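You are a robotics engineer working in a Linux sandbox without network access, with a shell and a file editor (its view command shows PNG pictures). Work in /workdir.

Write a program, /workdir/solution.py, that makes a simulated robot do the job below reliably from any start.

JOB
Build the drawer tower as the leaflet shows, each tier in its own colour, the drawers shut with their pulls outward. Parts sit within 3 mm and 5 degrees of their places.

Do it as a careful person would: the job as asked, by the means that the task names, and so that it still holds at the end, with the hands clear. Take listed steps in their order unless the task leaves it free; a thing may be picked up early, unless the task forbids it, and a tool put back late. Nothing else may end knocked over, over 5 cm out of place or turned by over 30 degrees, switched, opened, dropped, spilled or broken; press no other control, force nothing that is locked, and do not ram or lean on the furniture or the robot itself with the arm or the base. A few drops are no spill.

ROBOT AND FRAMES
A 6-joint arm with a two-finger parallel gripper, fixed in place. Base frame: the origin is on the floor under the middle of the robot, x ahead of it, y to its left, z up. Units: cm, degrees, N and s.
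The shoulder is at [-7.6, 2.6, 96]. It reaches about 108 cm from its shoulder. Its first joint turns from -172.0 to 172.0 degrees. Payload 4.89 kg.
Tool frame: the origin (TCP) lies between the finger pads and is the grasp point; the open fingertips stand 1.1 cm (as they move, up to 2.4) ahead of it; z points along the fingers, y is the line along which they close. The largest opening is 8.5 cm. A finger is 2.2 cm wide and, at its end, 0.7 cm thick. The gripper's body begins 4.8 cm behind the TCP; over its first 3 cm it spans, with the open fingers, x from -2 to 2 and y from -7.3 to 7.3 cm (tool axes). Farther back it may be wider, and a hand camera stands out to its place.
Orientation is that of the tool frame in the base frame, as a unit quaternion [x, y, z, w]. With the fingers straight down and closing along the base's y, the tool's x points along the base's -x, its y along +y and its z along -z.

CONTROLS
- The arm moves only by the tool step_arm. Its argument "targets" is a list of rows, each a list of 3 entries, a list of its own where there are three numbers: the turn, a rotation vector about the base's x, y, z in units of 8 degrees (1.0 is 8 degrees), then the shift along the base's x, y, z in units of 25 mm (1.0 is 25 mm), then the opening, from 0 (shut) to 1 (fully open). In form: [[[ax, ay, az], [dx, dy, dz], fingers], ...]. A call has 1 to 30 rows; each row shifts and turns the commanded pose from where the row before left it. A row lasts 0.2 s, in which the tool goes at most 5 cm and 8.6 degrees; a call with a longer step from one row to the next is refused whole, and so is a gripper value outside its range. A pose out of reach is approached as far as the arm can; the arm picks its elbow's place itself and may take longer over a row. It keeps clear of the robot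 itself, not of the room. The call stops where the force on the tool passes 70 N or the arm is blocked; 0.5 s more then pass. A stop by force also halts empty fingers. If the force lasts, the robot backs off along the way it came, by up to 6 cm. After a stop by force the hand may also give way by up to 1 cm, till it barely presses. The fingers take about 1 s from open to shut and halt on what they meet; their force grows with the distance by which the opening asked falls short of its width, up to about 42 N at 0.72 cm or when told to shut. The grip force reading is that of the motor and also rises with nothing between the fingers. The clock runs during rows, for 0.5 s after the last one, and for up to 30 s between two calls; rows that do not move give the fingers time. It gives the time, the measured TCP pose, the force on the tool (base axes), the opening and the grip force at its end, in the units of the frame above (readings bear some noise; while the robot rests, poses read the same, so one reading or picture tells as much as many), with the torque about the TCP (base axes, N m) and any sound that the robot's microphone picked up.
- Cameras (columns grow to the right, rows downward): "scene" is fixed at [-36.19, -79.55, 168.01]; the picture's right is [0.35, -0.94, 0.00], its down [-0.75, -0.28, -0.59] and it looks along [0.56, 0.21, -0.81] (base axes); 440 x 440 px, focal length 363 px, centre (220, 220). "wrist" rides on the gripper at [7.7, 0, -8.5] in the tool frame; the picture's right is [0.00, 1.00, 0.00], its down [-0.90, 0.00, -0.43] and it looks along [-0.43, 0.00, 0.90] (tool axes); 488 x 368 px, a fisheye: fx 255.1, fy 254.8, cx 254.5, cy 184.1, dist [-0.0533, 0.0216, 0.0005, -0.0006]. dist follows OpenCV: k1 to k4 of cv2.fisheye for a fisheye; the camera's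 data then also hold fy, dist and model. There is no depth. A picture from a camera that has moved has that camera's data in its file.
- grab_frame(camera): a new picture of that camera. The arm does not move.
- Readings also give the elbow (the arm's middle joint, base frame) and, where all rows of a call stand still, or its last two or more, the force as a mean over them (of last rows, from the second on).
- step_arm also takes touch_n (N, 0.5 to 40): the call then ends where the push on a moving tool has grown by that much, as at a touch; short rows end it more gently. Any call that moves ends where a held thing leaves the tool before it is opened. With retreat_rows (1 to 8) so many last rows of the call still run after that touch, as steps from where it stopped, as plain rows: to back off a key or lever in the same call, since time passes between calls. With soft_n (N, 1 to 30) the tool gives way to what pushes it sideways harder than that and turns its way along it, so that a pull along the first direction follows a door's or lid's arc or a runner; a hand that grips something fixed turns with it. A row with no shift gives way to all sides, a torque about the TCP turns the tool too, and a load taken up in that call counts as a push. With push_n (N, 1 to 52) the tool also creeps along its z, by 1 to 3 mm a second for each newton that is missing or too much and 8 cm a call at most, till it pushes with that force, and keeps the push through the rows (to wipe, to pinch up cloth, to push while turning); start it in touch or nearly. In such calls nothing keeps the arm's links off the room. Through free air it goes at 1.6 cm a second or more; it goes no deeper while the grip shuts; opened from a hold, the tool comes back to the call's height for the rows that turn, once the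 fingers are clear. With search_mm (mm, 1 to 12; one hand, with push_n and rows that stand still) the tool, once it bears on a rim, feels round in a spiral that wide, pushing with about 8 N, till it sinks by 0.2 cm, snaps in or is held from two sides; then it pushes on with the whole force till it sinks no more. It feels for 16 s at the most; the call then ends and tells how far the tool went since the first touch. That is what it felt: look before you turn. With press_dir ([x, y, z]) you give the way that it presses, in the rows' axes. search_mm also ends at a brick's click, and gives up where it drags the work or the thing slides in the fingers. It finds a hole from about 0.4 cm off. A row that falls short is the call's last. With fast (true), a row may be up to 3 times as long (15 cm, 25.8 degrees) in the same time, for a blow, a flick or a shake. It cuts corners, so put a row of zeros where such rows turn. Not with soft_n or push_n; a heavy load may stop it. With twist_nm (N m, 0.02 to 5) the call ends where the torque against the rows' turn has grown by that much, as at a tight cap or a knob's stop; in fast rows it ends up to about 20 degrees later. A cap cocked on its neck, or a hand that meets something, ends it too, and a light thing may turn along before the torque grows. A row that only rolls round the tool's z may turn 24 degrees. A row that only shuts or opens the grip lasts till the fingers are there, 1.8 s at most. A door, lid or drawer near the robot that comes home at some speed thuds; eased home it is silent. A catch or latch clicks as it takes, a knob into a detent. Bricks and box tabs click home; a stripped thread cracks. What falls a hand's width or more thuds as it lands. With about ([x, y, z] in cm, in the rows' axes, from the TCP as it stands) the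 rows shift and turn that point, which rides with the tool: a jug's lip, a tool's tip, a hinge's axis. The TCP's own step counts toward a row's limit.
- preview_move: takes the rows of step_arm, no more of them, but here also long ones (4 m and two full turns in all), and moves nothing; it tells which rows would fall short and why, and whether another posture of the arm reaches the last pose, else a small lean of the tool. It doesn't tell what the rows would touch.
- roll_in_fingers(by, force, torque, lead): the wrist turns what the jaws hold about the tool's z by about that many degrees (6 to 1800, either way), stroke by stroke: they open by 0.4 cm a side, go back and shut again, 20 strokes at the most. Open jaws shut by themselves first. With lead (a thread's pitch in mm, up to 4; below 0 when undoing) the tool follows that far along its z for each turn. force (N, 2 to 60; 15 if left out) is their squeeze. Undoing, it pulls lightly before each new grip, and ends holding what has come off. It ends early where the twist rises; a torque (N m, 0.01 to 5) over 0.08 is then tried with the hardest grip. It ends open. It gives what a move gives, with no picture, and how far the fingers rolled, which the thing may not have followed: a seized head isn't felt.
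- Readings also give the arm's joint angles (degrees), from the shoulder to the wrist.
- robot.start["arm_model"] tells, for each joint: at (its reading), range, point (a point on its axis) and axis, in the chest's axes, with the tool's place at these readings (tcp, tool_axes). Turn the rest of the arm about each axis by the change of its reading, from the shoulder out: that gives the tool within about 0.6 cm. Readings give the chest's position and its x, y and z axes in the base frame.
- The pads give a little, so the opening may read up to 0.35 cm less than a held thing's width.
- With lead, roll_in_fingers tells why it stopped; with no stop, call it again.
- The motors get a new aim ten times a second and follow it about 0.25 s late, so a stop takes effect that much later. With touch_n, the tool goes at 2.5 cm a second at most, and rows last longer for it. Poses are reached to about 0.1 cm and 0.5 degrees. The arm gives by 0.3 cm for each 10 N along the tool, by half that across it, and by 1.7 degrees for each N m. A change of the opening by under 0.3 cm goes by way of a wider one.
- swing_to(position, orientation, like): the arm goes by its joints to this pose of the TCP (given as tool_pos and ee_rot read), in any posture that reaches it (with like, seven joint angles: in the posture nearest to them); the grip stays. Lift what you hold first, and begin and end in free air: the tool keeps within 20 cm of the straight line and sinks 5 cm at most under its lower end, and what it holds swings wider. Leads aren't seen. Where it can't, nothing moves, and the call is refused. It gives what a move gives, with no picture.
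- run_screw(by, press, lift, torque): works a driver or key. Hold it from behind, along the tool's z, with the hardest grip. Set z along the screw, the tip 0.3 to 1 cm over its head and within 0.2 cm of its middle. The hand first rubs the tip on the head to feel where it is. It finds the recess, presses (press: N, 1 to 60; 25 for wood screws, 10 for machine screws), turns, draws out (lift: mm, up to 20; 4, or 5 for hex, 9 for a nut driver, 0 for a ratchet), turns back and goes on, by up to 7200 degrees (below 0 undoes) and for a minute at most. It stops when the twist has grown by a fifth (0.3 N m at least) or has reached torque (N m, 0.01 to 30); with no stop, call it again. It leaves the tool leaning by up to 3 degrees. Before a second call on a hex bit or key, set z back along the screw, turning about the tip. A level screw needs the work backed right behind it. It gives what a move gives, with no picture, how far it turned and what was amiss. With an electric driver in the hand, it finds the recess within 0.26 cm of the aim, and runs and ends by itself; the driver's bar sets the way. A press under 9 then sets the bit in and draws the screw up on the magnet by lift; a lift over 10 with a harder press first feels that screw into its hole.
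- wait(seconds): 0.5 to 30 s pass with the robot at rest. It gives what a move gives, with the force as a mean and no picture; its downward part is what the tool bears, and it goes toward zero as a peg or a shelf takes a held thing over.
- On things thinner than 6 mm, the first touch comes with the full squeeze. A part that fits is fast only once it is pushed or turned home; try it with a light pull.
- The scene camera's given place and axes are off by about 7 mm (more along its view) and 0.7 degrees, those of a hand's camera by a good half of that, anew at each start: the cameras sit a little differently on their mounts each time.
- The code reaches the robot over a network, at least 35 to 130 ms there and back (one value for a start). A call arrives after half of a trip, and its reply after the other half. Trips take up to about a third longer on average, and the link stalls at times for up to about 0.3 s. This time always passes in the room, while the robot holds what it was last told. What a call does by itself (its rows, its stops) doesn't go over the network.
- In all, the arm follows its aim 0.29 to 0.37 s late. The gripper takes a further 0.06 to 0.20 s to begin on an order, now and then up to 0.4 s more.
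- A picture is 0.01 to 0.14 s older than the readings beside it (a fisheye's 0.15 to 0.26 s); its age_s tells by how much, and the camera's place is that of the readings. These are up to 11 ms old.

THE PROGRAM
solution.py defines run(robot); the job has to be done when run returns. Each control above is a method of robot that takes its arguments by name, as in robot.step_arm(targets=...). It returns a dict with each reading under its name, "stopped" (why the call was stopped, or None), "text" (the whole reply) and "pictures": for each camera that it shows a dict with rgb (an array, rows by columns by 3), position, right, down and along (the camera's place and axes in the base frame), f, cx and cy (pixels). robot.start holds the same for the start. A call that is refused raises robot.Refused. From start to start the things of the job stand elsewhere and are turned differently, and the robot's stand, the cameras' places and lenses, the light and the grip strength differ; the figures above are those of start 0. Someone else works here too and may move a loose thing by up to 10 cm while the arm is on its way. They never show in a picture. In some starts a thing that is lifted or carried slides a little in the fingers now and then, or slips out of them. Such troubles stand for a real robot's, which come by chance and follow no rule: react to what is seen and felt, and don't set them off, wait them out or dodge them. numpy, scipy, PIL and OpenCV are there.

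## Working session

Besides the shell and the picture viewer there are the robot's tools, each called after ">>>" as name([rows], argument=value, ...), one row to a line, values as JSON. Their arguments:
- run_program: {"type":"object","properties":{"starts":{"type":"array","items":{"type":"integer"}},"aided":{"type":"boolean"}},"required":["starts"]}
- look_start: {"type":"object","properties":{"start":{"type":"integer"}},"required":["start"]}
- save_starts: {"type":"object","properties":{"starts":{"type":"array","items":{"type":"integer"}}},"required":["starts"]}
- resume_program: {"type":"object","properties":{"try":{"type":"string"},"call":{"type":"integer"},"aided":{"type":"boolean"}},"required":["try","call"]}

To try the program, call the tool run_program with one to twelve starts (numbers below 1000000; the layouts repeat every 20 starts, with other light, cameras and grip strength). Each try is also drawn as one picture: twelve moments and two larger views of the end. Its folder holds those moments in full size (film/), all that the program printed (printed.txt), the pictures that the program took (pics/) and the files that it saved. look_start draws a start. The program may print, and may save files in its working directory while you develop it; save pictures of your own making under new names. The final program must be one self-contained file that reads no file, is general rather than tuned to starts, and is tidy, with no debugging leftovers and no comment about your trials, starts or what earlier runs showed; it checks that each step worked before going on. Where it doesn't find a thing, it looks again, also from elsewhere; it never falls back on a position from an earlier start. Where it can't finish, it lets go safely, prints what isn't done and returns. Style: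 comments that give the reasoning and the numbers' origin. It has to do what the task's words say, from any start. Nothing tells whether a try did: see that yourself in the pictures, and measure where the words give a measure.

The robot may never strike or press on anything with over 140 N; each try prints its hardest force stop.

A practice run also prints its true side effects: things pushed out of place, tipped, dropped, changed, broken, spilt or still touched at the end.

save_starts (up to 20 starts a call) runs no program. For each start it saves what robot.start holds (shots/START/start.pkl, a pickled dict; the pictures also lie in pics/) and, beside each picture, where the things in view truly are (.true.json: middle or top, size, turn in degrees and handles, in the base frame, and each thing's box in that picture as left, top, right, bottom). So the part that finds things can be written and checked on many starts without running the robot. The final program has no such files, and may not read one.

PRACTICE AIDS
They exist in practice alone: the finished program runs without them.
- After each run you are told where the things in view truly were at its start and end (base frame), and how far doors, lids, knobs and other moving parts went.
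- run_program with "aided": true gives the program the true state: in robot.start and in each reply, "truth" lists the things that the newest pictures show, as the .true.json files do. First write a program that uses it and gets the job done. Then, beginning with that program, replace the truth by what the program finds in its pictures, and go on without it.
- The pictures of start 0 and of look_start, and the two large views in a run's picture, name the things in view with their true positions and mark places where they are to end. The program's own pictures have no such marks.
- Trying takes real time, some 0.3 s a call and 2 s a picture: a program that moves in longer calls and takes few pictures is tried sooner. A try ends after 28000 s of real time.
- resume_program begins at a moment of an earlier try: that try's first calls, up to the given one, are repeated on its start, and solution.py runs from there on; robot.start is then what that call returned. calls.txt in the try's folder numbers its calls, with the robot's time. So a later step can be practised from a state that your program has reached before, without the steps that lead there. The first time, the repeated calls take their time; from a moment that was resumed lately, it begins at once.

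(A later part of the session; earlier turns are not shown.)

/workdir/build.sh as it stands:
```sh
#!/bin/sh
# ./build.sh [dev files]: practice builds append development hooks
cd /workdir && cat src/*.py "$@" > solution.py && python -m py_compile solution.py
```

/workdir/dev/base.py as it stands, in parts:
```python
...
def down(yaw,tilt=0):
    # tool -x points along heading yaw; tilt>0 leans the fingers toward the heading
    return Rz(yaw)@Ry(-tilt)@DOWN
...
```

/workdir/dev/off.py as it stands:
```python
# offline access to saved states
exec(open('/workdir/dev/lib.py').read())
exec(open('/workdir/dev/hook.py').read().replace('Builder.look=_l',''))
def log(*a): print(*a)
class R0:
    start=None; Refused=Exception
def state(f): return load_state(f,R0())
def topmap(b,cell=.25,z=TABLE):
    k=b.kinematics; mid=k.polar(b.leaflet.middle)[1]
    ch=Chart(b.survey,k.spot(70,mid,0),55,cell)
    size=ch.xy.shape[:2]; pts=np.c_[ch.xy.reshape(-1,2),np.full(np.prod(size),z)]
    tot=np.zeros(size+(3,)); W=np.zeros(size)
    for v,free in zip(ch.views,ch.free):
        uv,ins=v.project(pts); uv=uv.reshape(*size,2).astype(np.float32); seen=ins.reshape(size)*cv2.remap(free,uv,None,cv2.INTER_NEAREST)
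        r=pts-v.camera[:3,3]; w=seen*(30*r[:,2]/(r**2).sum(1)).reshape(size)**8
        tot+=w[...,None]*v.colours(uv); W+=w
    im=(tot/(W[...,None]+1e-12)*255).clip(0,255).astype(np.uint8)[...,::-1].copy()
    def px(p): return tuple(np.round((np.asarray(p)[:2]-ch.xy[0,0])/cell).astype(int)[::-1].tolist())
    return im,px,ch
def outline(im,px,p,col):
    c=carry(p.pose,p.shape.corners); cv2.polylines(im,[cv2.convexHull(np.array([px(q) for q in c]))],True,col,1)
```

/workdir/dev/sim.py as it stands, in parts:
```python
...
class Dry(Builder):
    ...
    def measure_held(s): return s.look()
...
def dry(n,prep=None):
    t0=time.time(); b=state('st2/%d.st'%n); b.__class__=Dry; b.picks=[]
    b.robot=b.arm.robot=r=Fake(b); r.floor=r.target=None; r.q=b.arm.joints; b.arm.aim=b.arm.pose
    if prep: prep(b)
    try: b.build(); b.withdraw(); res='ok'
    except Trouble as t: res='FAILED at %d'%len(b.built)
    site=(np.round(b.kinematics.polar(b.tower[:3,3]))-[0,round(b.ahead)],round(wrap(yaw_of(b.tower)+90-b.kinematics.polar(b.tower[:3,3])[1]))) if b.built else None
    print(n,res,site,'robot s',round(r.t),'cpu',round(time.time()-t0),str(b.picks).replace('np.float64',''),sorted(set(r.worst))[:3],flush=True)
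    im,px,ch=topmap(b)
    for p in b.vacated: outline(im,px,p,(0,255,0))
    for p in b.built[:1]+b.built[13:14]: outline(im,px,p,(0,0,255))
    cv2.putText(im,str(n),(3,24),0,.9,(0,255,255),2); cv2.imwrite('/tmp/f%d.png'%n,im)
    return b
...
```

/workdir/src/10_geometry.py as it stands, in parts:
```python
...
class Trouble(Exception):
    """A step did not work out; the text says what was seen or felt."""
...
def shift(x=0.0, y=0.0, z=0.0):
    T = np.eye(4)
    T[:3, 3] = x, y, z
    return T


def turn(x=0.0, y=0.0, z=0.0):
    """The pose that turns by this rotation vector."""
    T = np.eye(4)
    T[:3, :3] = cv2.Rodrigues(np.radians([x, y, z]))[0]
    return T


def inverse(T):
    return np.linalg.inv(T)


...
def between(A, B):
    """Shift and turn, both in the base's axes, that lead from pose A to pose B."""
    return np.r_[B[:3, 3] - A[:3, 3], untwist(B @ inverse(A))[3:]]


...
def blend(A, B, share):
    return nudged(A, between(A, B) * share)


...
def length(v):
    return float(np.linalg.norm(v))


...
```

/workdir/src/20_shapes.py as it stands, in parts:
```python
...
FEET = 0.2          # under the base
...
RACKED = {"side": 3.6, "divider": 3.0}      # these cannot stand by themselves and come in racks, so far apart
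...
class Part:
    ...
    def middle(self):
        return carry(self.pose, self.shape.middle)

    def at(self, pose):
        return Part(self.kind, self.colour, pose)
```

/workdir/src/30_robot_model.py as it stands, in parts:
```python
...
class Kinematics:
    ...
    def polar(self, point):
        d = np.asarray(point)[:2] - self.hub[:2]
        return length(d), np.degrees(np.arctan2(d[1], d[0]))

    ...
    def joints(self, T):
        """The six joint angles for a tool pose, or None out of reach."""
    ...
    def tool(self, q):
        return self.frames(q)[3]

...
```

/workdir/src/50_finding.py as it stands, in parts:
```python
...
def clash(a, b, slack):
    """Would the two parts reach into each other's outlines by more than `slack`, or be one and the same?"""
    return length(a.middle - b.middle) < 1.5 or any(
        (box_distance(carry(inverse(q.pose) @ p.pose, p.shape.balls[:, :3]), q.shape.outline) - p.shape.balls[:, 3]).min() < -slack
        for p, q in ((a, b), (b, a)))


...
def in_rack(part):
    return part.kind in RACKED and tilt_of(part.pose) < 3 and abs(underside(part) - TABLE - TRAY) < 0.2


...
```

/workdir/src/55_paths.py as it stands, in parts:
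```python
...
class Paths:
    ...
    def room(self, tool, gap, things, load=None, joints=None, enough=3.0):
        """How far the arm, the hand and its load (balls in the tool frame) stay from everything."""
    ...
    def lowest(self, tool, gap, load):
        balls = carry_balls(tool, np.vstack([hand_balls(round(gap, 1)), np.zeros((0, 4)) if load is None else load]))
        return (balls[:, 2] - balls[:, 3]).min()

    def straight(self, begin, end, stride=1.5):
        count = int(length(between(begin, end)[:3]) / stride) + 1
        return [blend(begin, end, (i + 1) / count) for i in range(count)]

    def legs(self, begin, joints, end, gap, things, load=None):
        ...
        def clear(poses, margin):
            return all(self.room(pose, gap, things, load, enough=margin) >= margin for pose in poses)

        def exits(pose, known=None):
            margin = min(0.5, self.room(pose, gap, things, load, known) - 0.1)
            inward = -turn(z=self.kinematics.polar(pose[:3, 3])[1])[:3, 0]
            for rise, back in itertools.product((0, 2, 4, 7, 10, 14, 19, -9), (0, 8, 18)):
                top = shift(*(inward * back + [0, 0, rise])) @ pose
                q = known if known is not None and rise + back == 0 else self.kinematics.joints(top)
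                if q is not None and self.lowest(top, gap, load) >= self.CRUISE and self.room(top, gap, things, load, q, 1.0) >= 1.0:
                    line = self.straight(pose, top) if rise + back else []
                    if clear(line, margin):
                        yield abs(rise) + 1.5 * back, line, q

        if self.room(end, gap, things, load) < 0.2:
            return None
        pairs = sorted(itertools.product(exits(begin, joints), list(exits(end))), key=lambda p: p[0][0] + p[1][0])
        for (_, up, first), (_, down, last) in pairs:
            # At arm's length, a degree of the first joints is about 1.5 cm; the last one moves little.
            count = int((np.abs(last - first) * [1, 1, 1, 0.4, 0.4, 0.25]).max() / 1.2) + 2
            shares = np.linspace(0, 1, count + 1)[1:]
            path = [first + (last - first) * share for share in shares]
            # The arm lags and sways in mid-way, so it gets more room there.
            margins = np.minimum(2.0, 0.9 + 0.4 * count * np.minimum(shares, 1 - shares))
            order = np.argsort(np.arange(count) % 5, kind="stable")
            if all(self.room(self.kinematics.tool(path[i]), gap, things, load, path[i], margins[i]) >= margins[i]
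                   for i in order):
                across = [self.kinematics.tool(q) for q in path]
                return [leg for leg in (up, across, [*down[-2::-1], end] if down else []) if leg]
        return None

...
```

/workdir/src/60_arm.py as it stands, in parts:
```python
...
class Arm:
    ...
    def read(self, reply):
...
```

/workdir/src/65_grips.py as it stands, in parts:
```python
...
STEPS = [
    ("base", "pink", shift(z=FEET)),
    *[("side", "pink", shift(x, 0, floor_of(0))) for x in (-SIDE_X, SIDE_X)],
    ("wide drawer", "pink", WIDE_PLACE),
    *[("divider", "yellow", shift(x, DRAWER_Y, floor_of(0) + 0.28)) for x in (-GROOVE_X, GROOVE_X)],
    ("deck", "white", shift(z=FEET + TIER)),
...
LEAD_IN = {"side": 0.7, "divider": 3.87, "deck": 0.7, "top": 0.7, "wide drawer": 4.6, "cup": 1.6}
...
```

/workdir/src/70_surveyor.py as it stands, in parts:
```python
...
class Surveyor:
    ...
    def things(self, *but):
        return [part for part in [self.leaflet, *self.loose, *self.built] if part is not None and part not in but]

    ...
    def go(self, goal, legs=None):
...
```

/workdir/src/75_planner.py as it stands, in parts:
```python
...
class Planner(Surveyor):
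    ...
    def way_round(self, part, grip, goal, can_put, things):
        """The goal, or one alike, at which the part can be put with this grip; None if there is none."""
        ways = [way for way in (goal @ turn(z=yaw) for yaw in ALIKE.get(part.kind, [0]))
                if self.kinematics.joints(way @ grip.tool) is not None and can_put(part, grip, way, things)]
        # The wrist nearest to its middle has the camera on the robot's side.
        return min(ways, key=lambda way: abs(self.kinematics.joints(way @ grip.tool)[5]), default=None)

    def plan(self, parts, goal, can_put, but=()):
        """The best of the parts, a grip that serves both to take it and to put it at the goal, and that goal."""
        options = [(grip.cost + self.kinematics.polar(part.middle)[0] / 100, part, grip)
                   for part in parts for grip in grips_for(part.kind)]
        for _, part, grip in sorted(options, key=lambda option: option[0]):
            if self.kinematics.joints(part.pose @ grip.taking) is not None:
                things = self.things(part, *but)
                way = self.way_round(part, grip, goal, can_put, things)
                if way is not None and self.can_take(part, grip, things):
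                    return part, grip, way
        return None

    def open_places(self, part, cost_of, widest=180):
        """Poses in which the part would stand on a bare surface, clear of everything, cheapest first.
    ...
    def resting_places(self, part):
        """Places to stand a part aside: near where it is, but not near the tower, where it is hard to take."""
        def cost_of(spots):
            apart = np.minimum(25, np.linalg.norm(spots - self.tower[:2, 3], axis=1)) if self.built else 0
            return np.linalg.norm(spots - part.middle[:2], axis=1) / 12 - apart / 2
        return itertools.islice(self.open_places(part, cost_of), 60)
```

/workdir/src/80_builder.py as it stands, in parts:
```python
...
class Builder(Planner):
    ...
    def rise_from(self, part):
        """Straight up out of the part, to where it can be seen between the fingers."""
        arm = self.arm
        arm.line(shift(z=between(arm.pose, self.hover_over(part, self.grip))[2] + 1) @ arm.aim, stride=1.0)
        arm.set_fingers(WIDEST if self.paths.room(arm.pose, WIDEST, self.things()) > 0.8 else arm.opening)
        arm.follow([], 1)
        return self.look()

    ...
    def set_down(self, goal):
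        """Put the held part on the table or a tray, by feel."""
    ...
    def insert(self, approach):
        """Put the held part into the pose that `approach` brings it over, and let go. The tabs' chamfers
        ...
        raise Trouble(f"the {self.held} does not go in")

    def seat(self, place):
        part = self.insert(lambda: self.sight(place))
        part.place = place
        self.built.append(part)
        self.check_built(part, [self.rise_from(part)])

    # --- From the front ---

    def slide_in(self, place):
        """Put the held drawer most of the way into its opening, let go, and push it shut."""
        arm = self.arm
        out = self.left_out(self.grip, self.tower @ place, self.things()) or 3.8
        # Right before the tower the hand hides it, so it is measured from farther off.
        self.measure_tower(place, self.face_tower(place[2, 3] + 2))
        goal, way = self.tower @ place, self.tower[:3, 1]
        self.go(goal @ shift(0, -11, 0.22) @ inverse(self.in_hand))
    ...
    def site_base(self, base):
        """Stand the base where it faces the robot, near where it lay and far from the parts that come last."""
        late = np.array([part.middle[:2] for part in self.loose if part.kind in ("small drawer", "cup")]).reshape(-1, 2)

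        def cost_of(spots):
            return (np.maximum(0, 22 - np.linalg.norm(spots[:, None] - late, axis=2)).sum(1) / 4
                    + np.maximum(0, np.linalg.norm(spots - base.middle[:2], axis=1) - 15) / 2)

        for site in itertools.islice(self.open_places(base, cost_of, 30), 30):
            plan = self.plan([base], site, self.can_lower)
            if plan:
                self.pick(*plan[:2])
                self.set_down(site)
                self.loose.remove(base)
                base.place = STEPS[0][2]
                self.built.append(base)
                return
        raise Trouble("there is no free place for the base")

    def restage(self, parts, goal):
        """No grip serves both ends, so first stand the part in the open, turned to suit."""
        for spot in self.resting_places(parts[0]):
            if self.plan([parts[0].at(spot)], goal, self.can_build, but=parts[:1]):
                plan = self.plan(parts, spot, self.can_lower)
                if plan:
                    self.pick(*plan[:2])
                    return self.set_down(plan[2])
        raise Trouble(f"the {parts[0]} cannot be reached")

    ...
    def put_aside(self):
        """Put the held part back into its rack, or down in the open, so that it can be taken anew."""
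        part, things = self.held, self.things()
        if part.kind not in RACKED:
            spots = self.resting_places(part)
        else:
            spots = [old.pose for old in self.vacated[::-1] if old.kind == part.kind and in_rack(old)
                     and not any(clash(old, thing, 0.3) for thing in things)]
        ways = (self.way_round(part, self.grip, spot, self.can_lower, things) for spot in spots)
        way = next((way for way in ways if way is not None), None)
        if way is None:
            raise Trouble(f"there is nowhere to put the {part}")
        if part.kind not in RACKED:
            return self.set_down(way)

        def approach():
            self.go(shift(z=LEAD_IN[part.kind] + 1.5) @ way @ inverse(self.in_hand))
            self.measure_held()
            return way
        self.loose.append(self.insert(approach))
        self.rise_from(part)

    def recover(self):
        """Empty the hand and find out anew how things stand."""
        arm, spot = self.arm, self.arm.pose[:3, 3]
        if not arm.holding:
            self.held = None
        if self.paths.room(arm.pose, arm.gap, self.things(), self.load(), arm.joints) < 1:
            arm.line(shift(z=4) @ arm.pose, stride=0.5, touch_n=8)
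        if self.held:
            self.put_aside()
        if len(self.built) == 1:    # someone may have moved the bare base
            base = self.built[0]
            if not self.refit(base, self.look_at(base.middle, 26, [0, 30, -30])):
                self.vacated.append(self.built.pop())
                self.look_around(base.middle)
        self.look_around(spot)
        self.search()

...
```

```bash
cd /workdir && python - <<'X'
p='src/55_paths.py'; s=open(p).read()
old=s[s.index('        def exits(pose, known=None):'):s.index('        if self.room(end, gap, things, load) < 0.2:\n            return None')]
new='''        def exits(pose, known=None):
            margin = min(0.5, self.room(pose, gap, things, load, known) - 0.1)
            inward = -turn(z=self.kinematics.polar(pose[:3, 3])[1])[:3, 0]
            for rise, back in itertools.product((0, 2, 4, 7, 10, 14, 19, -9), (0, 8, 18)):
                top = shift(*(inward * back + [0, 0, rise])) @ pose
                q = known if known is not None and rise + back == 0 else self.kinematics.joints(top)
                if q is not None and self.lowest(top, gap, load) >= self.CRUISE and self.room(top, gap, things, load, q, 1.0) >= 1.0:
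                    corners = [pose, top] if rise + back else [pose]
                    if back and self.lowest(pose, gap, load) < self.CRUISE:
                        corners.insert(1, shift(z=self.CRUISE - self.lowest(pose, gap, load)) @ pose)
                    if clear(sum(self.through(corners), []), margin):
                        yield abs(rise) + 1.5 * back, corners, q

'''
s=s.replace(old,new)
s=s.replace('''                across = [self.kinematics.tool(q) for q in path]
                return [leg for leg in (up, across, [*down[-2::-1], end] if down else []) if leg]
''','''                return [*self.through(up), [self.kinematics.tool(q) for q in path], *self.through(down[::-1])]
''')
s=s.replace('''    def straight(self, begin, end, stride=1.5):
        count = int(length(between(begin, end)[:3]) / stride) + 1
        return [blend(begin, end, (i + 1) / count) for i in range(count)]
''','''    def through(self, corners):
        """Straight legs from corner to corner, with a pose every 1.5 cm."""
        return [[blend(a, b, share) for share in np.linspace(0, 1, int(length(between(a, b)[:3]) / 1.5) + 2)[1:]]
                for a, b in zip(corners, corners[1:])]
''')
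open(p,'w').write(s)

p='src/75_planner.py'; s=open(p).read()
s=s.replace('''    def plan(self, parts, goal, can_put, but=()):''','''    def plan(self, parts, goal, can_put, but=(), also=()):''')
s=s.replace('''                things = self.things(part, *but)
''','''                things = [*self.things(part, *but), *also]
''')
s=s.replace('''        """Places to stand a part aside: near where it is, but not near the tower, where it is hard to take."""
''','''        """Places to stand a part aside: its rack, or near where it is but not near the tower, where it is hard to take."""
        if part.kind in RACKED:
            return [old.pose for old in self.vacated[::-1] if old.kind == part.kind and in_rack(old)
                    and not any(clash(old, thing, 0.3) for thing in self.things(part))]

''')
s=s.rstrip('\n')+'''

    def tower_sites(self, base):
        """Places for the base: facing the robot, near where it lies and far from the parts that come last."""
        late = np.array([part.middle[:2] for part in self.loose if part.kind in ("small drawer", "cup")]).reshape(-1, 2)
        sides = sorted((part for part in self.loose if (part.kind, part.colour) == STEPS[1][:2]),
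                       key=lambda part: self.kinematics.polar(part.middle))

        def cost_of(spots):
            return (np.maximum(0, 22 - np.linalg.norm(spots[:, None] - late, axis=2)).sum(1) / 4
                    + np.maximum(0, np.linalg.norm(spots - base.middle[:2], axis=1) - 15) / 2)

        sites = list(itertools.islice(self.open_places(base, cost_of, 30), 40))
        # The first sides stand at the rack's far end, where few grips reach. Those grips must serve here too.
        yield from (site for site in sites if all(
            self.plan([side], site @ shift(z=-FEET) @ place, self.can_build, [base, *sides[:i]], [base.at(site)])
            for i, side in enumerate(sides) for _, _, place in STEPS[1:3]))
        yield from sites


'''
open(p,'w').write(s)

p='src/80_builder.py'; s=open(p).read()
old=s[s.index('        """Stand the base where it faces'):s.index('            plan = self.plan([base], site')]
s=s.replace(old,'        for site in self.tower_sites(base):\n')
s=s.replace('''                    return self.set_down(plan[2])''','''                    return self.lay_down(plan[2])''')
old=s[s.index('        part, things = self.held, self.things()\n        if part.kind not in RACKED:'):s.index('    def recover(self):')]
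new='''        for spot in self.resting_places(self.held):
            way = self.way_round(self.held, self.grip, spot, self.can_lower, self.things())
            if way is not None:
                return self.lay_down(way)
        raise Trouble(f"there is nowhere to put the {self.held}")

'''
s=s.replace(old,new)
s=s.replace('''    # --- From the front ---
''','''    def lay_down(self, goal):
        def approach():
            self.go(shift(z=LEAD_IN[self.held.kind] + 1.5) @ goal @ inverse(self.in_hand))
            self.measure_held()
            return goal

        if self.held.kind not in RACKED:
            return self.set_down(goal)
        self.loose.append(self.insert(approach))
        self.rise_from(self.loose[-1])

    # --- From the front ---
''')
open(p,'w').write(s)
X
(timeout 570 python dev/sim.py 0 1 2 3 > /tmp/a.txt 2>&1 &  timeout 570 python dev/sim.py 15 18 5 9 > /tmp/b.txt 2>&1; wait); cat /tmp/a.txt /tmp/b.txt | sed 's/0\.0, //g' | cut -c1-230 | head -60; python - <<'X'
exec(open('/workdir/dev/off.py').read()); print(state('st2/3.st').kinematics.limits)
X
```

```text
0 ok (array([70., -4.]), 15) robot s 698 cpu 50 [(0.0,), 2.0, 4.0, 1.0, (0.0,), 1.5, (5.5,), 1.5, 0.5, 0.5, 3.0] []
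1 ok (array([75., -3.]), 0) robot s 651 cpu 42 [(0.0,), 2.0, 3.0, 3.0, 1.0, 1.5, (0.0,), 1.5, 0.5, 0.5, 3.0] []
2 ok (array([81.,  5.]), 0) robot s 682 cpu 42 [(0.0,), 3.0, 7.0, 2.0, (0.0,), 1.5, (1.5,), 1.5, 0.5, 0.5, 3.0] []
3 ok (array([72.,  0.]), 30) robot s 667 cpu 37 [(0.0,), 5.2, 13.0, 2.0, 1.5, 1.5, 0.5, 0.5, 3.0] []
Trouble: there is no clear way for the arm.
TROUBLE there is no clear way for the arm call 43 78.9000000000004
15 FAILED at 2 (array([76., -5.]), 0) robot s 79 cpu 9 [(0.0,), 2.0, 5.0] []
18 ok (array([63.,  0.]), 0) robot s 674 cpu 43 [(0.0,), 3.0, 5.0, 1.0, 1.5, (0.0,), 1.5, 0.5, 0.5, 1.0] []
5 ok (array([66., -8.]), 0) robot s 695 cpu 64 [(0.0,), 2.0, 1.5, (0.0,), 1.5, 0.5, (0.0,), 0.5, 1.0] []
9 ok (array([68., -7.]), 15) robot s 692 cpu 42 [(0.0,), 2.0, (0.0,), 1.5, (4.5,), 1.5, 0.5, 0.5, 2.0] []
[[-108.  166.]
 [ -91.  108.]
 [  14.  160.]
 [ -62.  269.]
 [  25.  155.]
 [-171.  171.]]
```

```bash
cd /workdir && python - <<'X'
p='src/55_paths.py'; s=open(p).read()
old=s[s.index('                    corners = [pose, top] if'):s.index('        if self.room(end, gap, things, load) < 0.2:\n            return None')]
new='''                    lifted = shift(z=max(0, self.CRUISE - self.lowest(pose, gap, load))) @ pose
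                    for corners in ([pose, lifted, top], [pose, top]) if back else ([pose, top],):
                        if clear(sum(self.through(corners), []), margin):
                            yield abs(rise) + 1.5 * back, corners, q
                            break

'''
s=s.replace(old,new)
s=s.replace('''                for a, b in zip(corners, corners[1:])]''','''                for a, b in zip(corners, corners[1:]) if length(between(a, b)) > 0.01]''')
open(p,'w').write(s)
X
sed -i "s/t0=time.time(); b=state('st2\/%d.st'%n);/t0=time.time(); b=state('st2\/%d.st'%n); b.kinematics.limits[2,0]=10;/" dev/sim.py
(timeout 570 python dev/sim.py 0 3 > /tmp/a.txt 2>&1 &  timeout 570 python dev/sim.py 15 17 > /tmp/b.txt 2>&1; wait); cat /tmp/a.txt /tmp/b.txt | sed 's/0\.0, //g' | cut -c1-230 | head -60; ./build.sh dev/hook.py
```

```text
  UNREACHABLE row [ 34.12 -68.42  87.67] [-72.96  73.38  21.24  57.35 105.7  -19.58] line rise_from
  UNREACHABLE row [ 34.12 -68.42  87.67] [-72.96  73.4   11.89  48.02 105.7  -19.58] set_fingers rise_from
  UNREACHABLE row [ 34.12 -68.42  87.67] [-72.96  73.4   11.89  48.02 105.7  -19.58] rise_from seat
  UNREACHABLE row [ 34.12 -68.42  87.67] [-72.96  73.4   11.89  48.02 105.7  -19.58] set_fingers pick
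0 ok (array([70., -4.]), 15) robot s 689 cpu 52 [(0.0,), 2.0, 4.0, 1.0, (0.0,), 1.5, (5.5,), 1.5, 0.5, 0.5, 3.0] []
3 ok (array([72.,  0.]), 30) robot s 648 cpu 37 [(0.0,), 5.2, 9.0, 3.0, 2.0, 1.5, 1.5, 0.5, 0.5, 3.0] []
15 ok (array([76., -5.]), 0) robot s 663 cpu 44 [(0.0,), 2.0, 4.0, 3.0, 1.0, 1.5, (0.0,), 1.5, 0.5, 0.5, 3.0] []
17 ok (array([68., -6.]), 0) robot s 698 cpu 41 [(0.0,), 2.0, 3.0, 1.0, (0.0,), 1.5, (0.0,), 1.5, 0.5, 0.5, 2.0] []
```

>>> run_program(starts=[3,0,14])

```text
start 3: the program ran to its end; ended at 1369 s after 943 calls; force stops 0; side effects: none; picture: runs/028_start3/film.png
truly, at the start (base frame, cm): tower base middle [54.1, -67.6, 77.8], turned 111.0 degrees; side panel middle [35.1, -96.1, 78.6], turned 129.0 degrees; side panel middle [32.8, -93.3, 78.6], turned 129.0 degrees; wide drawer middle [67.2, -51.2, 77.6], turned -46.0 degrees; divider middle [21.6, -79.5, 77.3], turned 129.0 degrees; divider middle [19.7, -77.1, 77.3], turned 129.0 degrees; deck middle [64.6, -29.7, 78.2], turned -46.0 degrees; side panel middle [30.6, -90.5, 78.6], turned 129.0 degrees; side panel middle [28.3, -87.7, 78.6], turned 129.0 degrees; small drawer middle [36.4, -51.8, 77.1], turned -76.0 degrees; small drawer middle [41.2, -81.4, 77.6], turned -136.0 degrees; deck middle [76.6, -42.1, 78.2], turned -46.0 degrees; side panel middle [26.0, -84.9, 78.6], turned 129.0 degrees; side panel middle [23.7, -82.1, 78.6], turned 129.0 degrees; small drawer middle [32.9, -73.3, 77.6], turned 129.0 degrees; small drawer middle [27.4, -66.6, 77.6], turned 129.0 degrees
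truly, at the end (base frame, cm): tower base middle [49.9, -57.9, 77.8], turned -110.0 degrees; side panel middle [47.7, -64.1, 78.3], turned -110.0 degrees; side panel middle [52.1, -51.8, 78.3], turned -110.0 degrees; wide drawer middle [49.1, -57.8, 78.1], turned -110.0 degrees; divider middle [50.4, -56.2, 78.2], turned -110.0 degrees; divider middle [20.4, -79.4, 77.2], turned 38.0 degrees; deck middle [64.6, -29.7, 78.2], turned -46.0 degrees; side panel middle [30.6, -90.5, 78.6], turned 129.0 degrees; side panel middle [28.3, -87.7, 78.6], turned 129.0 degrees; small drawer middle [36.4, -51.8, 77.1], turned -76.0 degrees; small drawer middle [41.2, -81.4, 77.6], turned -136.0 degrees; deck middle [76.6, -42.1, 78.2], turned -46.0 degrees; side panel middle [26.0, -84.9, 78.6], turned 129.0 degrees; side panel middle [23.8, -82.1, 78.6], turned 129.0 degrees; small drawer middle [32.9, -73.3, 77.6], turned 129.0 degrees; small drawer middle [27.5, -66.6, 77.6], turned 129.0 degrees
Trouble: a part slipped out of the fingers.
Trouble: the yellow divider does not go in.
Trouble: the yellow divider does not go in.
Trouble: the yellow divider is not seen in the fingers.
Trouble: the yellow divider is not seen in the fingers.
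Trouble: the yellow divider does not stand as it was last seen.
Trouble: no yellow divider was found.
Stopped: 7 tries in a row failed. Not done: yellow divider, white deck, white side, white side, blue deck, blue side, blue side, blue top, white small drawer, white small drawer, blue small drawer, blue small drawer, pink cup.

start 0: the program ran to its end; ended at 810 s after 492 calls; force stops 0; side effects: white drawer is still touched; picture: runs/028_start0/film.png
truly, at the start (base frame, cm): tower base middle [34.6, -65.7, 77.8], turned -137.0 degrees; side panel middle [18.9, -98.1, 78.6], turned 135.0 degrees; side panel middle [16.3, -95.5, 78.6], turned 135.0 degrees; wide drawer middle [51.7, -53.7, 77.6], turned -50.0 degrees; divider middle [3.7, -82.9, 77.3], turned 135.0 degrees; divider middle [1.6, -80.8, 77.3], turned 135.0 degrees; deck middle [50.6, -32.1, 78.2], turned -50.0 degrees; side panel middle [13.8, -93.0, 78.6], turned 135.0 degrees; side panel middle [11.2, -90.4, 78.6], turned 135.0 degrees; small drawer middle [31.0, -100.3, 77.1], turned -110.0 degrees; small drawer middle [25.8, -86.0, 77.6], turned 142.0 degrees; deck middle [61.8, -45.2, 78.2], turned -50.0 degrees; side panel middle [8.7, -87.9, 78.6], turned 135.0 degrees; side panel middle [6.1, -85.3, 78.6], turned 135.0 degrees; small drawer middle [25.3, -54.1, 77.1], turned -97.0 degrees; small drawer middle [10.7, -70.1, 77.6], turned 162.0 degrees
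truly, at the end (base frame, cm): small drawer middle [31.2, -100.4, 80.1], turned -110.0 degrees; small drawer middle [39.7, -60.1, 83.5], turned -138.0 degrees; deck middle [38.0, -62.8, 88.6], turned -138.0 degrees; side panel middle [33.1, -67.2, 89.0], turned -138.0 degrees; side panel middle [42.8, -58.3, 89.1], turned -138.0 degrees; small drawer middle [25.3, -54.1, 77.1], turned -97.0 degrees; small drawer middle [10.7, -70.1, 77.6], turned 162.0 degrees; tower lid middle [37.9, -62.7, 92.6], turned -138.0 degrees; pen cup middle [21.6, -77.7, 78.6], turned 161.0 degrees; drawer tray middle [13.0, -83.0, 76.0], turned 135.0 degrees; drawer tower leaflet middle [56.6, -84.4, 88.3], turned -138.0 degrees; orange t-shirt middle [-11.7, -106.6, 78.5]
Trouble: there is no clear way for the arm.
Trouble: there is no clear way for the arm.
Trouble: there is no clear way for the arm.
Trouble: there is no clear way for the arm.
Trouble: there is no clear way for the arm.
Trouble: there is no clear way for the arm.
Trouble: there is no clear way for the arm.
Stopped: 7 tries in a row failed. Not done: white small drawer, blue small drawer, blue small drawer, pink cup.
The hand could not be taken away: there is no clear way for the arm.

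start 14: the program ran to its end; ended at 1126 s after 648 calls; force stops 0; side effects: none; picture: runs/028_start14/film.png
truly, at the start (base frame, cm): tower base middle [40.4, -53.1, 77.8], turned 108.0 degrees; side panel middle [24.8, -83.4, 78.6], turned 136.0 degrees; side panel middle [22.3, -80.9, 78.6], turned 136.0 degrees; wide drawer middle [59.9, -42.4, 77.6], turned -49.0 degrees; divider middle [9.5, -68.6, 77.3], turned 136.0 degrees; divider middle [7.3, -66.5, 77.3], turned 136.0 degrees; deck middle [58.6, -20.8, 78.2], turned -49.0 degrees; side panel middle [19.7, -78.4, 78.6], turned 136.0 degrees; side panel middle [17.1, -75.9, 78.6], turned 136.0 degrees; small drawer middle [32.3, -73.0, 77.6], turned 136.0 degrees; small drawer middle [29.0, -41.1, 77.1], turned -112.0 degrees; deck middle [69.9, -33.8, 78.2], turned -49.0 degrees; side panel middle [14.5, -73.4, 78.6], turned 136.0 degrees; side panel middle [11.9, -70.9, 78.6], turned 136.0 degrees; small drawer middle [19.9, -61.1, 77.6], turned 136.0 degrees; small drawer middle [13.7, -55.1, 77.6], turned 136.0 degrees
truly, at the end (base frame, cm): tower base middle [44.5, -50.1, 77.8], turned -142.0 degrees; side panel middle [39.4, -54.2, 78.3], turned -142.0 degrees; side panel middle [49.7, -46.1, 78.3], turned -142.0 degrees; wide drawer middle [44.1, -49.5, 78.1], turned -142.0 degrees; deck middle [44.6, -50.2, 83.3], turned -142.0 degrees; side panel middle [39.4, -54.3, 83.7], turned -142.0 degrees; side panel middle [49.8, -46.2, 83.7], turned -142.0 degrees; small drawer middle [41.6, -51.5, 83.5], turned -142.0 degrees; small drawer middle [46.6, -47.7, 83.5], turned -142.0 degrees; deck middle [44.6, -50.3, 88.7], turned -142.0 degrees; side panel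 middle [39.5, -54.4, 89.1], turned -142.0 degrees; side panel middle [49.8, -46.2, 89.1], turned -141.0 degrees; small drawer middle [41.7, -51.5, 88.9], turned -142.0 degrees; small drawer middle [46.5, -47.7, 88.9], turned -142.0 degrees; tower lid middle [44.6, -50.2, 92.6], turned -142.0 degrees; pen cup middle [25.0, -66.5, 78.6], turned -134.0 degrees
Trouble: the pink cup does not stand as it was last seen.
Trouble: the pink cup does not stand as it was last seen.
Trouble: the pink cup does not stand as it was last seen.
Trouble: the pink cup does not stand as it was last seen.
Trouble: the pink cup does not stand as it was last seen.
Trouble: the pink cup does not stand as it was last seen.
Trouble: the pink cup does not stand as it was last seen.
Stopped: 7 tries in a row failed. Not done: pink cup.
```

```bash
cd /workdir; sed -n '1,200p' runs/028_start3/log.txt | cut -c1-170 | head -120
```

```text
mount [ 0.05  0.61  0.45 -0.15  0.15 -0.34] -0.053041717023262436 [-0.04  0.03  0.  ]
  refit 9 pink base 0.76 22.5 [ 0.02  0.01 -0.   -0.    0.   -0.1 ]
  refit 13 blue deck 0.86 40.3 [ 0.07 -0.01  0.01  0.   -0.    0.52]
  refit 9 white deck 0.85 32.2 [-0.01 -0.    0.    0.    0.   -0.05]
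  refit 11 blue top 0.88 36.9 [ 0.   -0.   -0.    0.    0.   -0.01]
  refit 12 pink wide drawer 0.93 15.9 [ 0.01 -0.01 -0.   -0.   -0.   -0.  ]
search: lacking []
STEP 0 ('base', 'pink') 59.4 call 27
place 227 -0.1 76.5 -52 0 2.8
place 202 -0.0 79.5 -52 0 2.8
place 182 0.8 72.0 -52 0 2.1
place 151 2.6 72.0 -53 30 2.7
place 132 3.2 76.5 -54 0 1.0
place 120 3.6 72.0 -54 -15 1.4
place 100 3.9 76.5 -52 30 1.8
place 92 4.0 78.0 -52 -30 1.8
place 78 4.2 79.5 -54 0 0.5
place 69 4.4 73.5 -52 -30 1.4
place 38 6.4 75.0 -54 -30 0.5
place 37 6.4 75.0 -54 30 0.5
place 26 6.7 72.0 -57 -15 0.5
place 12 7.0 75.0 -58 0 0.5
place 9 7.1 72.0 -55 30 0.5
  refit 14 pink base 0.95 30.1 [ 0.05 -0.02 -0.01 -0.    0.    0.05]
  gripped 0.4 35.6 [-1.18  1.04  0.78] [-0.1  -0.03  0.01 -0.12  0.22 -0.05]
  lifted 0.4 [ 0.37 -0.12 -3.71] 99.8
  held 15 pink base 0.96 0.95  [-0.01 -0.    0.   -0.   -0.27 -0.04]
  held 16 pink base 0.92 0.97  [-0.01  0.01 -0.05  0.2  -0.17 -0.02]
  refit 17 pink base 0.97 39.8 [ 0.04  0.01 -0.01 -0.   -0.   -0.05]
STEP 1 ('side', 'pink') 120.8 call 50
plan pink side 5.2 [ -70.99   80.81   18.35  114.87  127.27 -114.93] [-72.57  36.8  119.3  184.56  60.62 137.85]
  refit 18 pink side 0.82 0.0 [ 0.06  0.05  0.   -0.    0.    0.65]
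  gripped 0.93 38.0 [-1.26  1.2  -0.03] [ 0.06  0.17  0.04  0.06  0.02 -0.21]
  lifted 0.93 [0.01 0.23 0.15] 137.7
  held 19 pink side 0.74 0.77  [-0.02 -0.01 -0.31 -0.03  2.11 -0.07]
  held 20 pink side 0.71 0.68  [-0.01 -0.02 -0.71 -0.02  3.14 -0.19]
  track 20 pink base [0.95 0.95] [ 0.07 -0.    0.04]  [ 0. -0.  0.]
  seat [ 0.04  0.    1.05  0.11 -0.03 -0.05] 0.91
  held 21 pink side 0.66 0.64  [-0.17 -0.02 -0.33  0.    1.04 -0.14]
  gauged -0.33
  seat [-0.11 -0.08  0.59 -0.32 -0.13  0.14] 0.91
  held 22 pink side 0.55 0.63 MOVED [ 0.01 -0.01 -0.31  0.02  2.85 -0.09]
  gauged 0.12
  seat [-0.04 -0.1   0.64  0.3  -0.11 -0.13] 0.91
  held 23 pink side 0.55 0.58  [-0.05 -0.01 -0.15  0.02  0.55 -0.04]
  seat [-0.06  0.04  0.71  0.24  0.05  0.01] 0.91
  held 24 pink side 0.57 0.55  [-0.07 -0.01 -0.17  0.    0.78 -0.12]
  seat [-0.03  0.04  0.61 -0.   -0.03  0.06] 0.91
  held 25 pink side 0.54 0.58  [-0.08 -0.   -0.17  0.01  0.26 -0.01]
  seat [ 0.04  0.01  0.64  0.07 -0.02  0.02] 0.91
  held 26 pink side 0.54 0.59 MOVED [-0.25  0.05 -0.84 -0.08 -6.94  0.37]
  held 27 pink side 0.55 0.54  [-0.   -0.   -0.12  0.    0.87 -0.03]
  track 27 pink base [0.96 0.96] [ 0.06  0.02 -0.77]  [-0.    0.   -0.05]
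  seat [-0.06 -0.12 -0.72  0.18  0.14 -0.1 ] 0.91
  track 28 pink base [0.87 0.87] [-0.02 -0.01 -0.07]  [-0.   -0.   -0.01]
  check 28 pink side 0.88 [-0.01 -0.03  0.01  0.11 -0.02 -0.36]
STEP 2 ('side', 'pink') 242.5 call 135
plan pink side 9.0 [-75.11  81.06  16.79 121.24 112.64  64.69] [-75.87  41.72  97.28 158.47  66.71 -48.21]
  refit 29 pink side 0.79 0.0 [ 0.07 -0.07  0.    0.    0.    0.26]
  gripped 0.89 39.1 [ 0.19 -0.12  0.05] [-0.09  0.1   0.06  0.2  -0.01 -0.25]
  lifted 0.89 [ 0.08  0.22 -0.38] 262.2
  held 30 pink side 0.56 0.49  [-0.02 -0.01 -0.2  -0.06 -0.22 -0.1 ]
  held 31 pink side 0.53 0.47  [-0.01  0.   -0.2  -0.03 -0.21  0.  ]
  track 31 pink base [0.75 0.74] [-0.13  0.1   0.08]  [-0.01  0.    0.01]
  seat [ 0.04  0.11 -0.07  0.24  0.09 -0.12] 0.89
  track 32 pink base [0.75 0.72] [-0.   -0.01  0.64]  [ 0.   -0.01  0.28]
  check 32 pink side 0.71 [ 0.02  0.11 -0.06  0.25  0.23 -0.5 ]
STEP 3 ('wide drawer', 'pink') 286.0 call 161
plan pink wide drawer 0.0 [-52.45  51.46  64.93 116.39  90.    -6.76] [-66.24  37.5   90.58 128.08  90.    46.65]
  refit 33 pink wide drawer 0.86 20.0 [-0.    0.03  0.05  0.   -0.   -0.17]
  gripped 0.27 34.1 [ 0.26 -0.02 -0.06] [-0.2   0.1   0.11  0.   -0.   -0.19]
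  lifted 0.27 [ 0.02  0.   -0.95] 301.0
  held 34 pink wide drawer 0.76 0.77  [-0.    0.01  0.03 -0.25  0.09 -0.02]
  held 35 pink wide drawer 0.81 0.81  [ 0.    0.01 -0.02 -0.07  0.16 -0.03]
  track 35 pink base [0.94 0.91] [ 0.06 -0.01  0.29]  [0.   0.02 0.17]
  seat [ 0.19 -0.62  4.59 -0.11 -0.36  0.31] 0.27
  held 36 pink wide drawer 0.81 0.82  [-0.    0.01 -0.01 -0.09  0.09 -0.05]
  seat [ 0.03 -0.71  4.58 -0.02 -0.22 -0.1 ] 0.27
  held 37 pink wide drawer 0.81 0.81  [ 0.   -0.01 -0.01  0.01  0.02 -0.03]
  seat [-0.02 -0.68  4.61  0.17 -0.11  0.19] 0.27
  held 38 pink wide drawer 0.83 0.8  [ 0.    0.   -0.03 -0.03  0.08 -0.04]
  seat [ 0.11 -0.01  0.11 -0.01  0.02 -0.17] 0.27
  track 39 pink base [0.84 0.84] [-0.06 -0.   -0.06]  [-0.   -0.   -0.01]
  check 39 pink wide drawer 0.94 [-0.01 -0.09  0.04  0.29  0.23  0.11]
STEP 4 ('divider', 'yellow') 354.7 call 214
plan yellow divider 0.0 [-88.46  53.93  61.1  115.03  90.    52.36] [-62.51  40.85  84.97 125.82  90.   -39.96]
  refit 40 yellow divider 0.91 0.0 [ 0.17  0.12 -0.    0.    0.    0.08]
  gripped 0.27 33.7 [ 0.62 -0.45  0.31] [-0.02  0.11 -0.08  0.18  0.18 -0.11]
  lifted 0.27 [0.13 0.02 0.09] 371.6
  held 41 yellow divider 0.79 0.82  [ 0.   -0.    0.07  0.02  0.09 -0.01]
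  held 42 yellow divider 0.85 0.84  [-0.   -0.   -0.1   0.02  0.01 -0.02]
  track 42 pink base [0.81 0.81] [-0.01 -0.01 -0.07]  [-0.   -0.    0.01]
  track 42 pink wide drawer [0.9 0.9] [0.01 0.02 0.22]  [0.   0.   0.01]
  seat [ 0.02  0.03  3.95 -0.08  0.08  0.06] 0.27
  held 43 yellow divider 0.84 0.83  [-0.   -0.01 -0.06  0.03  0.01 -0.07]
  seat [0.   0.07 3.91 0.04 0.13 0.07] 0.27
  held 44 yellow divider 0.87 0.85  [-0.   -0.   -0.12  0.    0.01 -0.01]
  seat [ 0.03 -0.02  0.12  0.06  0.01  0.21] 0.27
  track 45 pink base [0.77 0.78] [-0.01  0.02 -0.2 ]  [ 0.    0.   -0.03]
  track 45 pink wide drawer [0.69 0.85] [-0.04  0.07  0.21] MOVED [0.21 0.01 0.02]
  check 45 yellow divider 0.84 [ 0.07  0.01 -0.03  0.03 -0.06  0.31]
STEP 5 ('divider', 'yellow') 403.7 call 248
plan yellow divider 3.0 [-85.81  47.6   75.56 128.95  98.17  54.48] [-68.84  38.52  92.   137.44  82.77 -46.05]
  refit 46 yellow divider 0.94 0.0 [ 0.19  0.18 -0.    0.    0.   -0.32]
  gripped 0.34 33.3 [-2.24  3.2   0.27] [-0.12 -0.18  0.08 -0.1  -0.06  0.08]
  LOST [ 21.8  -75.48  84.95] 0.0 stopped in row 7: the held thing left the tool; the commanded pose is now the measured one
TROUBLE a part slipped out of the fingers call 261 425.2
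  refit 47 blue small drawer 0.89 18.2 [ 0.02  0.1   0.    0.    0.   -0.13]
  refit 48 blue small drawer 0.89 14.8 [ 0.01  0.01  0.   -0.   -0.   -0.13]
  refit 47 white small drawer 0.92 15.8 [ 0.06  0.04 -0.   -0.    0.    0.53]
  refit 49 pink cup 0.9 0.0 [-0.02  0.06  0.   -0.    0.    0.42]
  refit 47 blue side 0.86 0.0 [ 0.02  0.02  0.   -0.    0.    0.15]
  refit 47 blue side 0.97 0.0 [ 0.02  0.01  0.   -0.   -0.    0.1 ]
  refit 47 white side 0.92 0.0 [ 0.    0.    0.    0.    0.   -0.03]
  refit 47 white side 0.94 0.0 [-0.03  0.07  0.    0.    0.   -0.3 ]
around [ 21.8  -75.48  77.  ] 3 lacking []
search: lacking []
plan yellow divider 3.0 [-85.66  47.45  75.85 129.07  98.18  54.61] [-68.84  38.52  92.   137.44  82.77 -46.05]
  refit 50 yellow divider 0.91 0.0 [ 0.18  0.14  0.    0.    0.   -0.27]
  gripped 0.29 33.1 [-0.24  0.    0.16] [ 0.11 -0.02  0.16 -0.09 -0.06  0.28]
```

```bash
cd /workdir && grep -v "track\|^place" runs/028_start14/log.txt | cut -c1-150 | tail -105
```

```text
  gauged 0.11
  seat [ 0.03 -0.    0.    0.09 -0.04  0.2 ] 0.88
  check 65 blue side 0.83 [-0.01  0.02  0.06  0.59  0.41  0.32]
STEP 12 ('top', 'blue') 609.0 call 364
plan blue top 0.0 [-47.95  24.9  118.59 143.49  90.   -88.81] [-65.16  24.2   89.63 113.83  90.   -13.26]
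  refit 66 blue top 0.93 31.2 [-0.06 -0.03  0.06  0.    0.    0.08]
  gripped 0.3 21.6 [-0.28  0.22  0.09] [-0.01  0.07  0.02 -0.21 -0.08 -0.08]
  lifted 0.3 [-0.14  0.02 -0.93] 630.2
  held 67 blue top 0.88 0.89  [-0.    0.    0.   -0.01 -0.01 -0.  ]
  held 68 blue top 0.88 0.88  [-0.    0.   -0.    0.01  0.05  0.01]
  held 69 blue top 0.9 0.9  [ 0.   -0.    0.    0.   -0.07 -0.01]
  seat [-0.01 -0.02  0.1   0.07 -0.14  0.06] 0.3
  check 70 blue top 0.89 [ 0.   -0.02  0.05 -0.17  0.12  0.01]
STEP 13 ('small drawer', 'white') 654.7 call 388
plan white small drawer 1.5 [-85.61  16.78 137.31 158.69  81.12 -62.44] [-63.32  23.15 112.77 145.71  87.99 -11.48]
  refit 71 white small drawer 0.84 13.0 [ 0.07 -0.05  0.02 -0.   -0.    0.89]
  gripped 5.79 25.3 [-0.03  0.06 -0.2 ] [-0.13  0.02  0.03 -0.18 -0.03 -0.05]
  lifted 5.79 [-0.31  0.26 -0.75] 671.8
  held 72 white small drawer 0.69 0.68  [-0.02  0.    0.02  0.11 -0.07  0.06]
  held 74 white small drawer 0.76 0.76  [ 0.01 -0.   -0.   -0.19 -0.2  -0.03]
  slid False [ 0.06 -8.94  0.24 -0.03 -0.26 -0.29] [0.1 0.6 0. ]
  held 75 white small drawer 0.75 0.75  [-0.    0.    0.01 -0.11 -0.18 -0.02]
  slid False [ 0.11 -8.96  0.19 -0.1  -0.1  -0.09] [-0.3  0.2  0. ]
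  held 76 white small drawer 0.79 0.78  [-0.    0.    0.   -0.05 -0.08 -0.02]
  slid True [ 0.04 -3.32  0.39  0.12  0.01 -0.26] [ 0.8 -0.3 -0.1]
  pushed  -0.02 [-0.8 -0.4  0.8]
  check 77 white small drawer 0.81 [ 0.03  0.07  0.03 -0.17  0.1   0.05]
STEP 14 ('small drawer', 'white') 738.9 call 442
plan white small drawer 1.5 [-75.74  47.99  77.25 130.49  98.52  58.14] [-69.72  23.18 112.61 145.32  86.95 -17.6 ]
  refit 78 white small drawer 0.83 17.4 [ 0.13  0.06  0.03 -0.   -0.    0.16]
  gripped 5.78 25.5 [0.04 0.37 0.03] [ 0.03 -0.03 -0.05 -0.01  0.08  0.2 ]
  lifted 5.78 [-0.16  0.27 -0.54] 757.5
  held 79 white small drawer 0.65 0.71  [ 0.03  0.02 -0.02  0.04 -0.36 -0.17]
  held 81 white small drawer 0.51 0.81 MOVED [ 0.05  0.    0.02 -0.22  1.79  0.06]
  slid False [ 0.04 -9.59  0.18 -0.14 -0.22 -0.19] [ 0.4  0.  -0.9]
  held 82 white small drawer 0.82 0.82  [-0.   -0.    0.   -0.06 -0.02 -0.01]
  slid False [ 0.09 -9.58  0.31  0.07 -0.17  0.  ] [ 0.   0.7 -0.1]
  held 83 white small drawer 0.82 0.81  [-0.   -0.    0.   -0.09 -0.01 -0.01]
  slid True [ 0.11 -3.35  0.42  0.35  0.02 -0.06] [ 0.5  0.7 -0.7]
  pushed  0.03 [-0.8  0.   0.1]
  check 84 white small drawer 0.78 [ 0.03 -0.01  0.02 -0.49  0.23 -0.84]
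STEP 15 ('small drawer', 'blue') 822.0 call 494
plan blue small drawer 0.5 [-94.33  26.1  116.68 142.78  90.    39.55] [-62.5   21.49 101.45 122.94  90.   -10.89]
  refit 85 blue small drawer 0.9 18.2 [ 0.05  0.01  0.05  0.    0.   -0.14]
  gripped 5.79 26.0 [0.07 0.01 0.03] [ 0.06 -0.03  0.03  0.11  0.04 -0.08]
  lifted 5.79 [-0.15  0.25 -0.4 ] 838.6
  held 86 blue small drawer 0.58 0.59  [ 0.03  0.01 -0.04  0.04 -0.75 -0.23]
  held 88 blue small drawer 0.64 0.64  [ 0.01  0.01  0.02  0.1  -0.26  0.14]
  slid True [ 0.01 -3.88  0.25 -0.1  -0.19 -0.03] [ 0.8  0.1 -0.8]
  pushed  -0.01 [0.2 0.3 0.2]
  check 89 blue small drawer 0.87 [-0.   -0.01  0.01  0.15 -0.03  0.44]
STEP 16 ('small drawer', 'blue') 879.5 call 525
plan blue small drawer 1.5 [-84.65  32.32 108.31 147.15  97.6   49.15] [-69.77  17.98 109.88 137.38  86.95 -17.62]
  refit 90 blue small drawer 0.85 14.5 [0.12 0.06 0.04 0.   0.   0.06]
  gripped 5.79 25.6 [-0.18 -0.13  0.01] [ 0.02  0.02  0.07  0.11  0.02 -0.22]
  lifted 5.79 [ 0.02  0.32 -0.51] 895.4
  held 91 blue small drawer 0.55 0.66 MOVED [-0.    0.    0.1  -0.33  1.22  0.12]
  held 93 blue small drawer 0.42 0.72 MOVED [ 0.04  0.1  -0.15  0.08  2.81 -0.15]
  slid False [-0.07 -9.51  0.1  -0.3   0.11 -0.09] [-0.3  0.6  0.4]
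  held 94 blue small drawer 0.73 0.72  [ 0.    0.   -0.    0.06 -0.13 -0.01]
  slid False [ 0.07 -9.46  0.15 -0.28 -0.02 -0.02] [-0.2  0.2 -1.2]
  held 95 blue small drawer 0.7 0.72  [ 0.01  0.01 -0.01  0.02  0.12  0.06]
  slid True [ 0.02 -3.33  0.4   0.12  0.26  0.38] [ 0.1 -0.7 -0.8]
  pushed  -0.02 [ 0.4 -0.5  0.4]
  check 96 blue small drawer 0.82 [-0.02 -0.02  0.01  0.05 -0.   -0.31]
STEP 17 ('cup', 'pink') 962.0 call 578
plan pink cup 1.0 [-88.27  36.31  96.28 139.54  82.79 134.19] [-68.29  19.18  95.22 124.    87.19 163.86]
  refit 97 pink cup 0.55 0.0 [ 0.11  0.15  0.01  0.    0.   -0.53]
TROUBLE the pink cup does not stand as it was last seen call 581 970.8
  refit 98 pink cup 0.83 0.0 [ 0.12  0.08  0.   -0.    0.   -0.74]
around [ 24.52 -66.44  77.  ] 3 lacking []
search: lacking []
plan pink cup 1.0 [-88.12  36.24  96.44 139.74  82.9  135.08] [-68.29  19.18  95.22 124.    87.19 163.86]
  refit 101 pink cup 0.51 0.0 [-0.06  0.05  0.    0.    0.    0.32]
TROUBLE the pink cup does not stand as it was last seen call 592 995.5
  refit 102 pink cup 0.81 0.0 [ 0.04  0.02  0.   -0.    0.    0.24]
around [ 24.64 -66.32  77.  ] 3 lacking []
search: lacking []
plan pink cup 1.0 [-88.1   36.23  96.45 139.71  82.88 134.86] [-68.29  19.18  95.22 124.    87.19 163.86]
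  refit 105 pink cup 0.54 0.0 [-0.07  0.04  0.01  0.    0.   -0.13]
TROUBLE the pink cup does not stand as it was last seen call 603 1020.1
  refit 108 pink cup 0.78 0.0 [-0.03 -0.04 -0.   -0.   -0.   -1.89]
around [ 24.67 -66.4   77.  ] 3 lacking []
search: lacking []
plan pink cup 1.0 [-88.03  36.22  96.55 140.04  83.12 136.82] [-68.29  19.18  95.22 124.    87.19 163.86]
  refit 109 pink cup 0.56 0.0 [-0.04  0.04  0.01  0.    0.    0.54]
TROUBLE the pink cup does not stand as it was last seen call 614 1044.7
  refit 110 pink cup 0.8 0.0 [ 0.01  0.06 -0.   -0.    0.   -0.68]
around [ 24.75 -66.29  77.  ] 3 lacking []
search: lacking []
plan pink cup 1.0 [-87.98  36.15  96.7  140.22  83.21 137.55] [-68.29  19.18  95.22 124.    87.19 163.86]
  refit 113 pink cup 0.55 0.0 [-0.06  0.03  0.    0.    0.    1.17]
TROUBLE the pink cup does not stand as it was last seen call 625 1069.5
  refit 114 pink cup 0.76 0.0 [-0.01 -0.06  0.   -0.   -0.   -1.03]
around [ 24.72 -66.25  77.  ] 3 lacking []
search: lacking []
plan pink cup 1.0 [-87.94  36.19  96.67 140.35  83.35 138.63] [-68.29  19.18  95.22 124.    87.19 163.86]
  refit 117 pink cup 0.51 0.0 [0.03 0.12 0.01 0.   0.   0.15]
TROUBLE the pink cup does not stand as it was last seen call 636 1094.0
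  refit 120 pink cup 0.74 0.0 [ 0.04 -0.01  0.   -0.   -0.    0.05]
around [ 24.77 -66.29  77.  ] 3 lacking []
search: lacking []
plan pink cup 1.0 [-87.91  36.22  96.63 140.33  83.35 138.61] [-68.29  19.18  95.22 124.    87.19 163.86]
  refit 121 pink cup 0.51 0.0 [-0.01  0.15  0.01  0.    0.    0.73]
TROUBLE the pink cup does not stand as it was last seen call 647 1118.3
```

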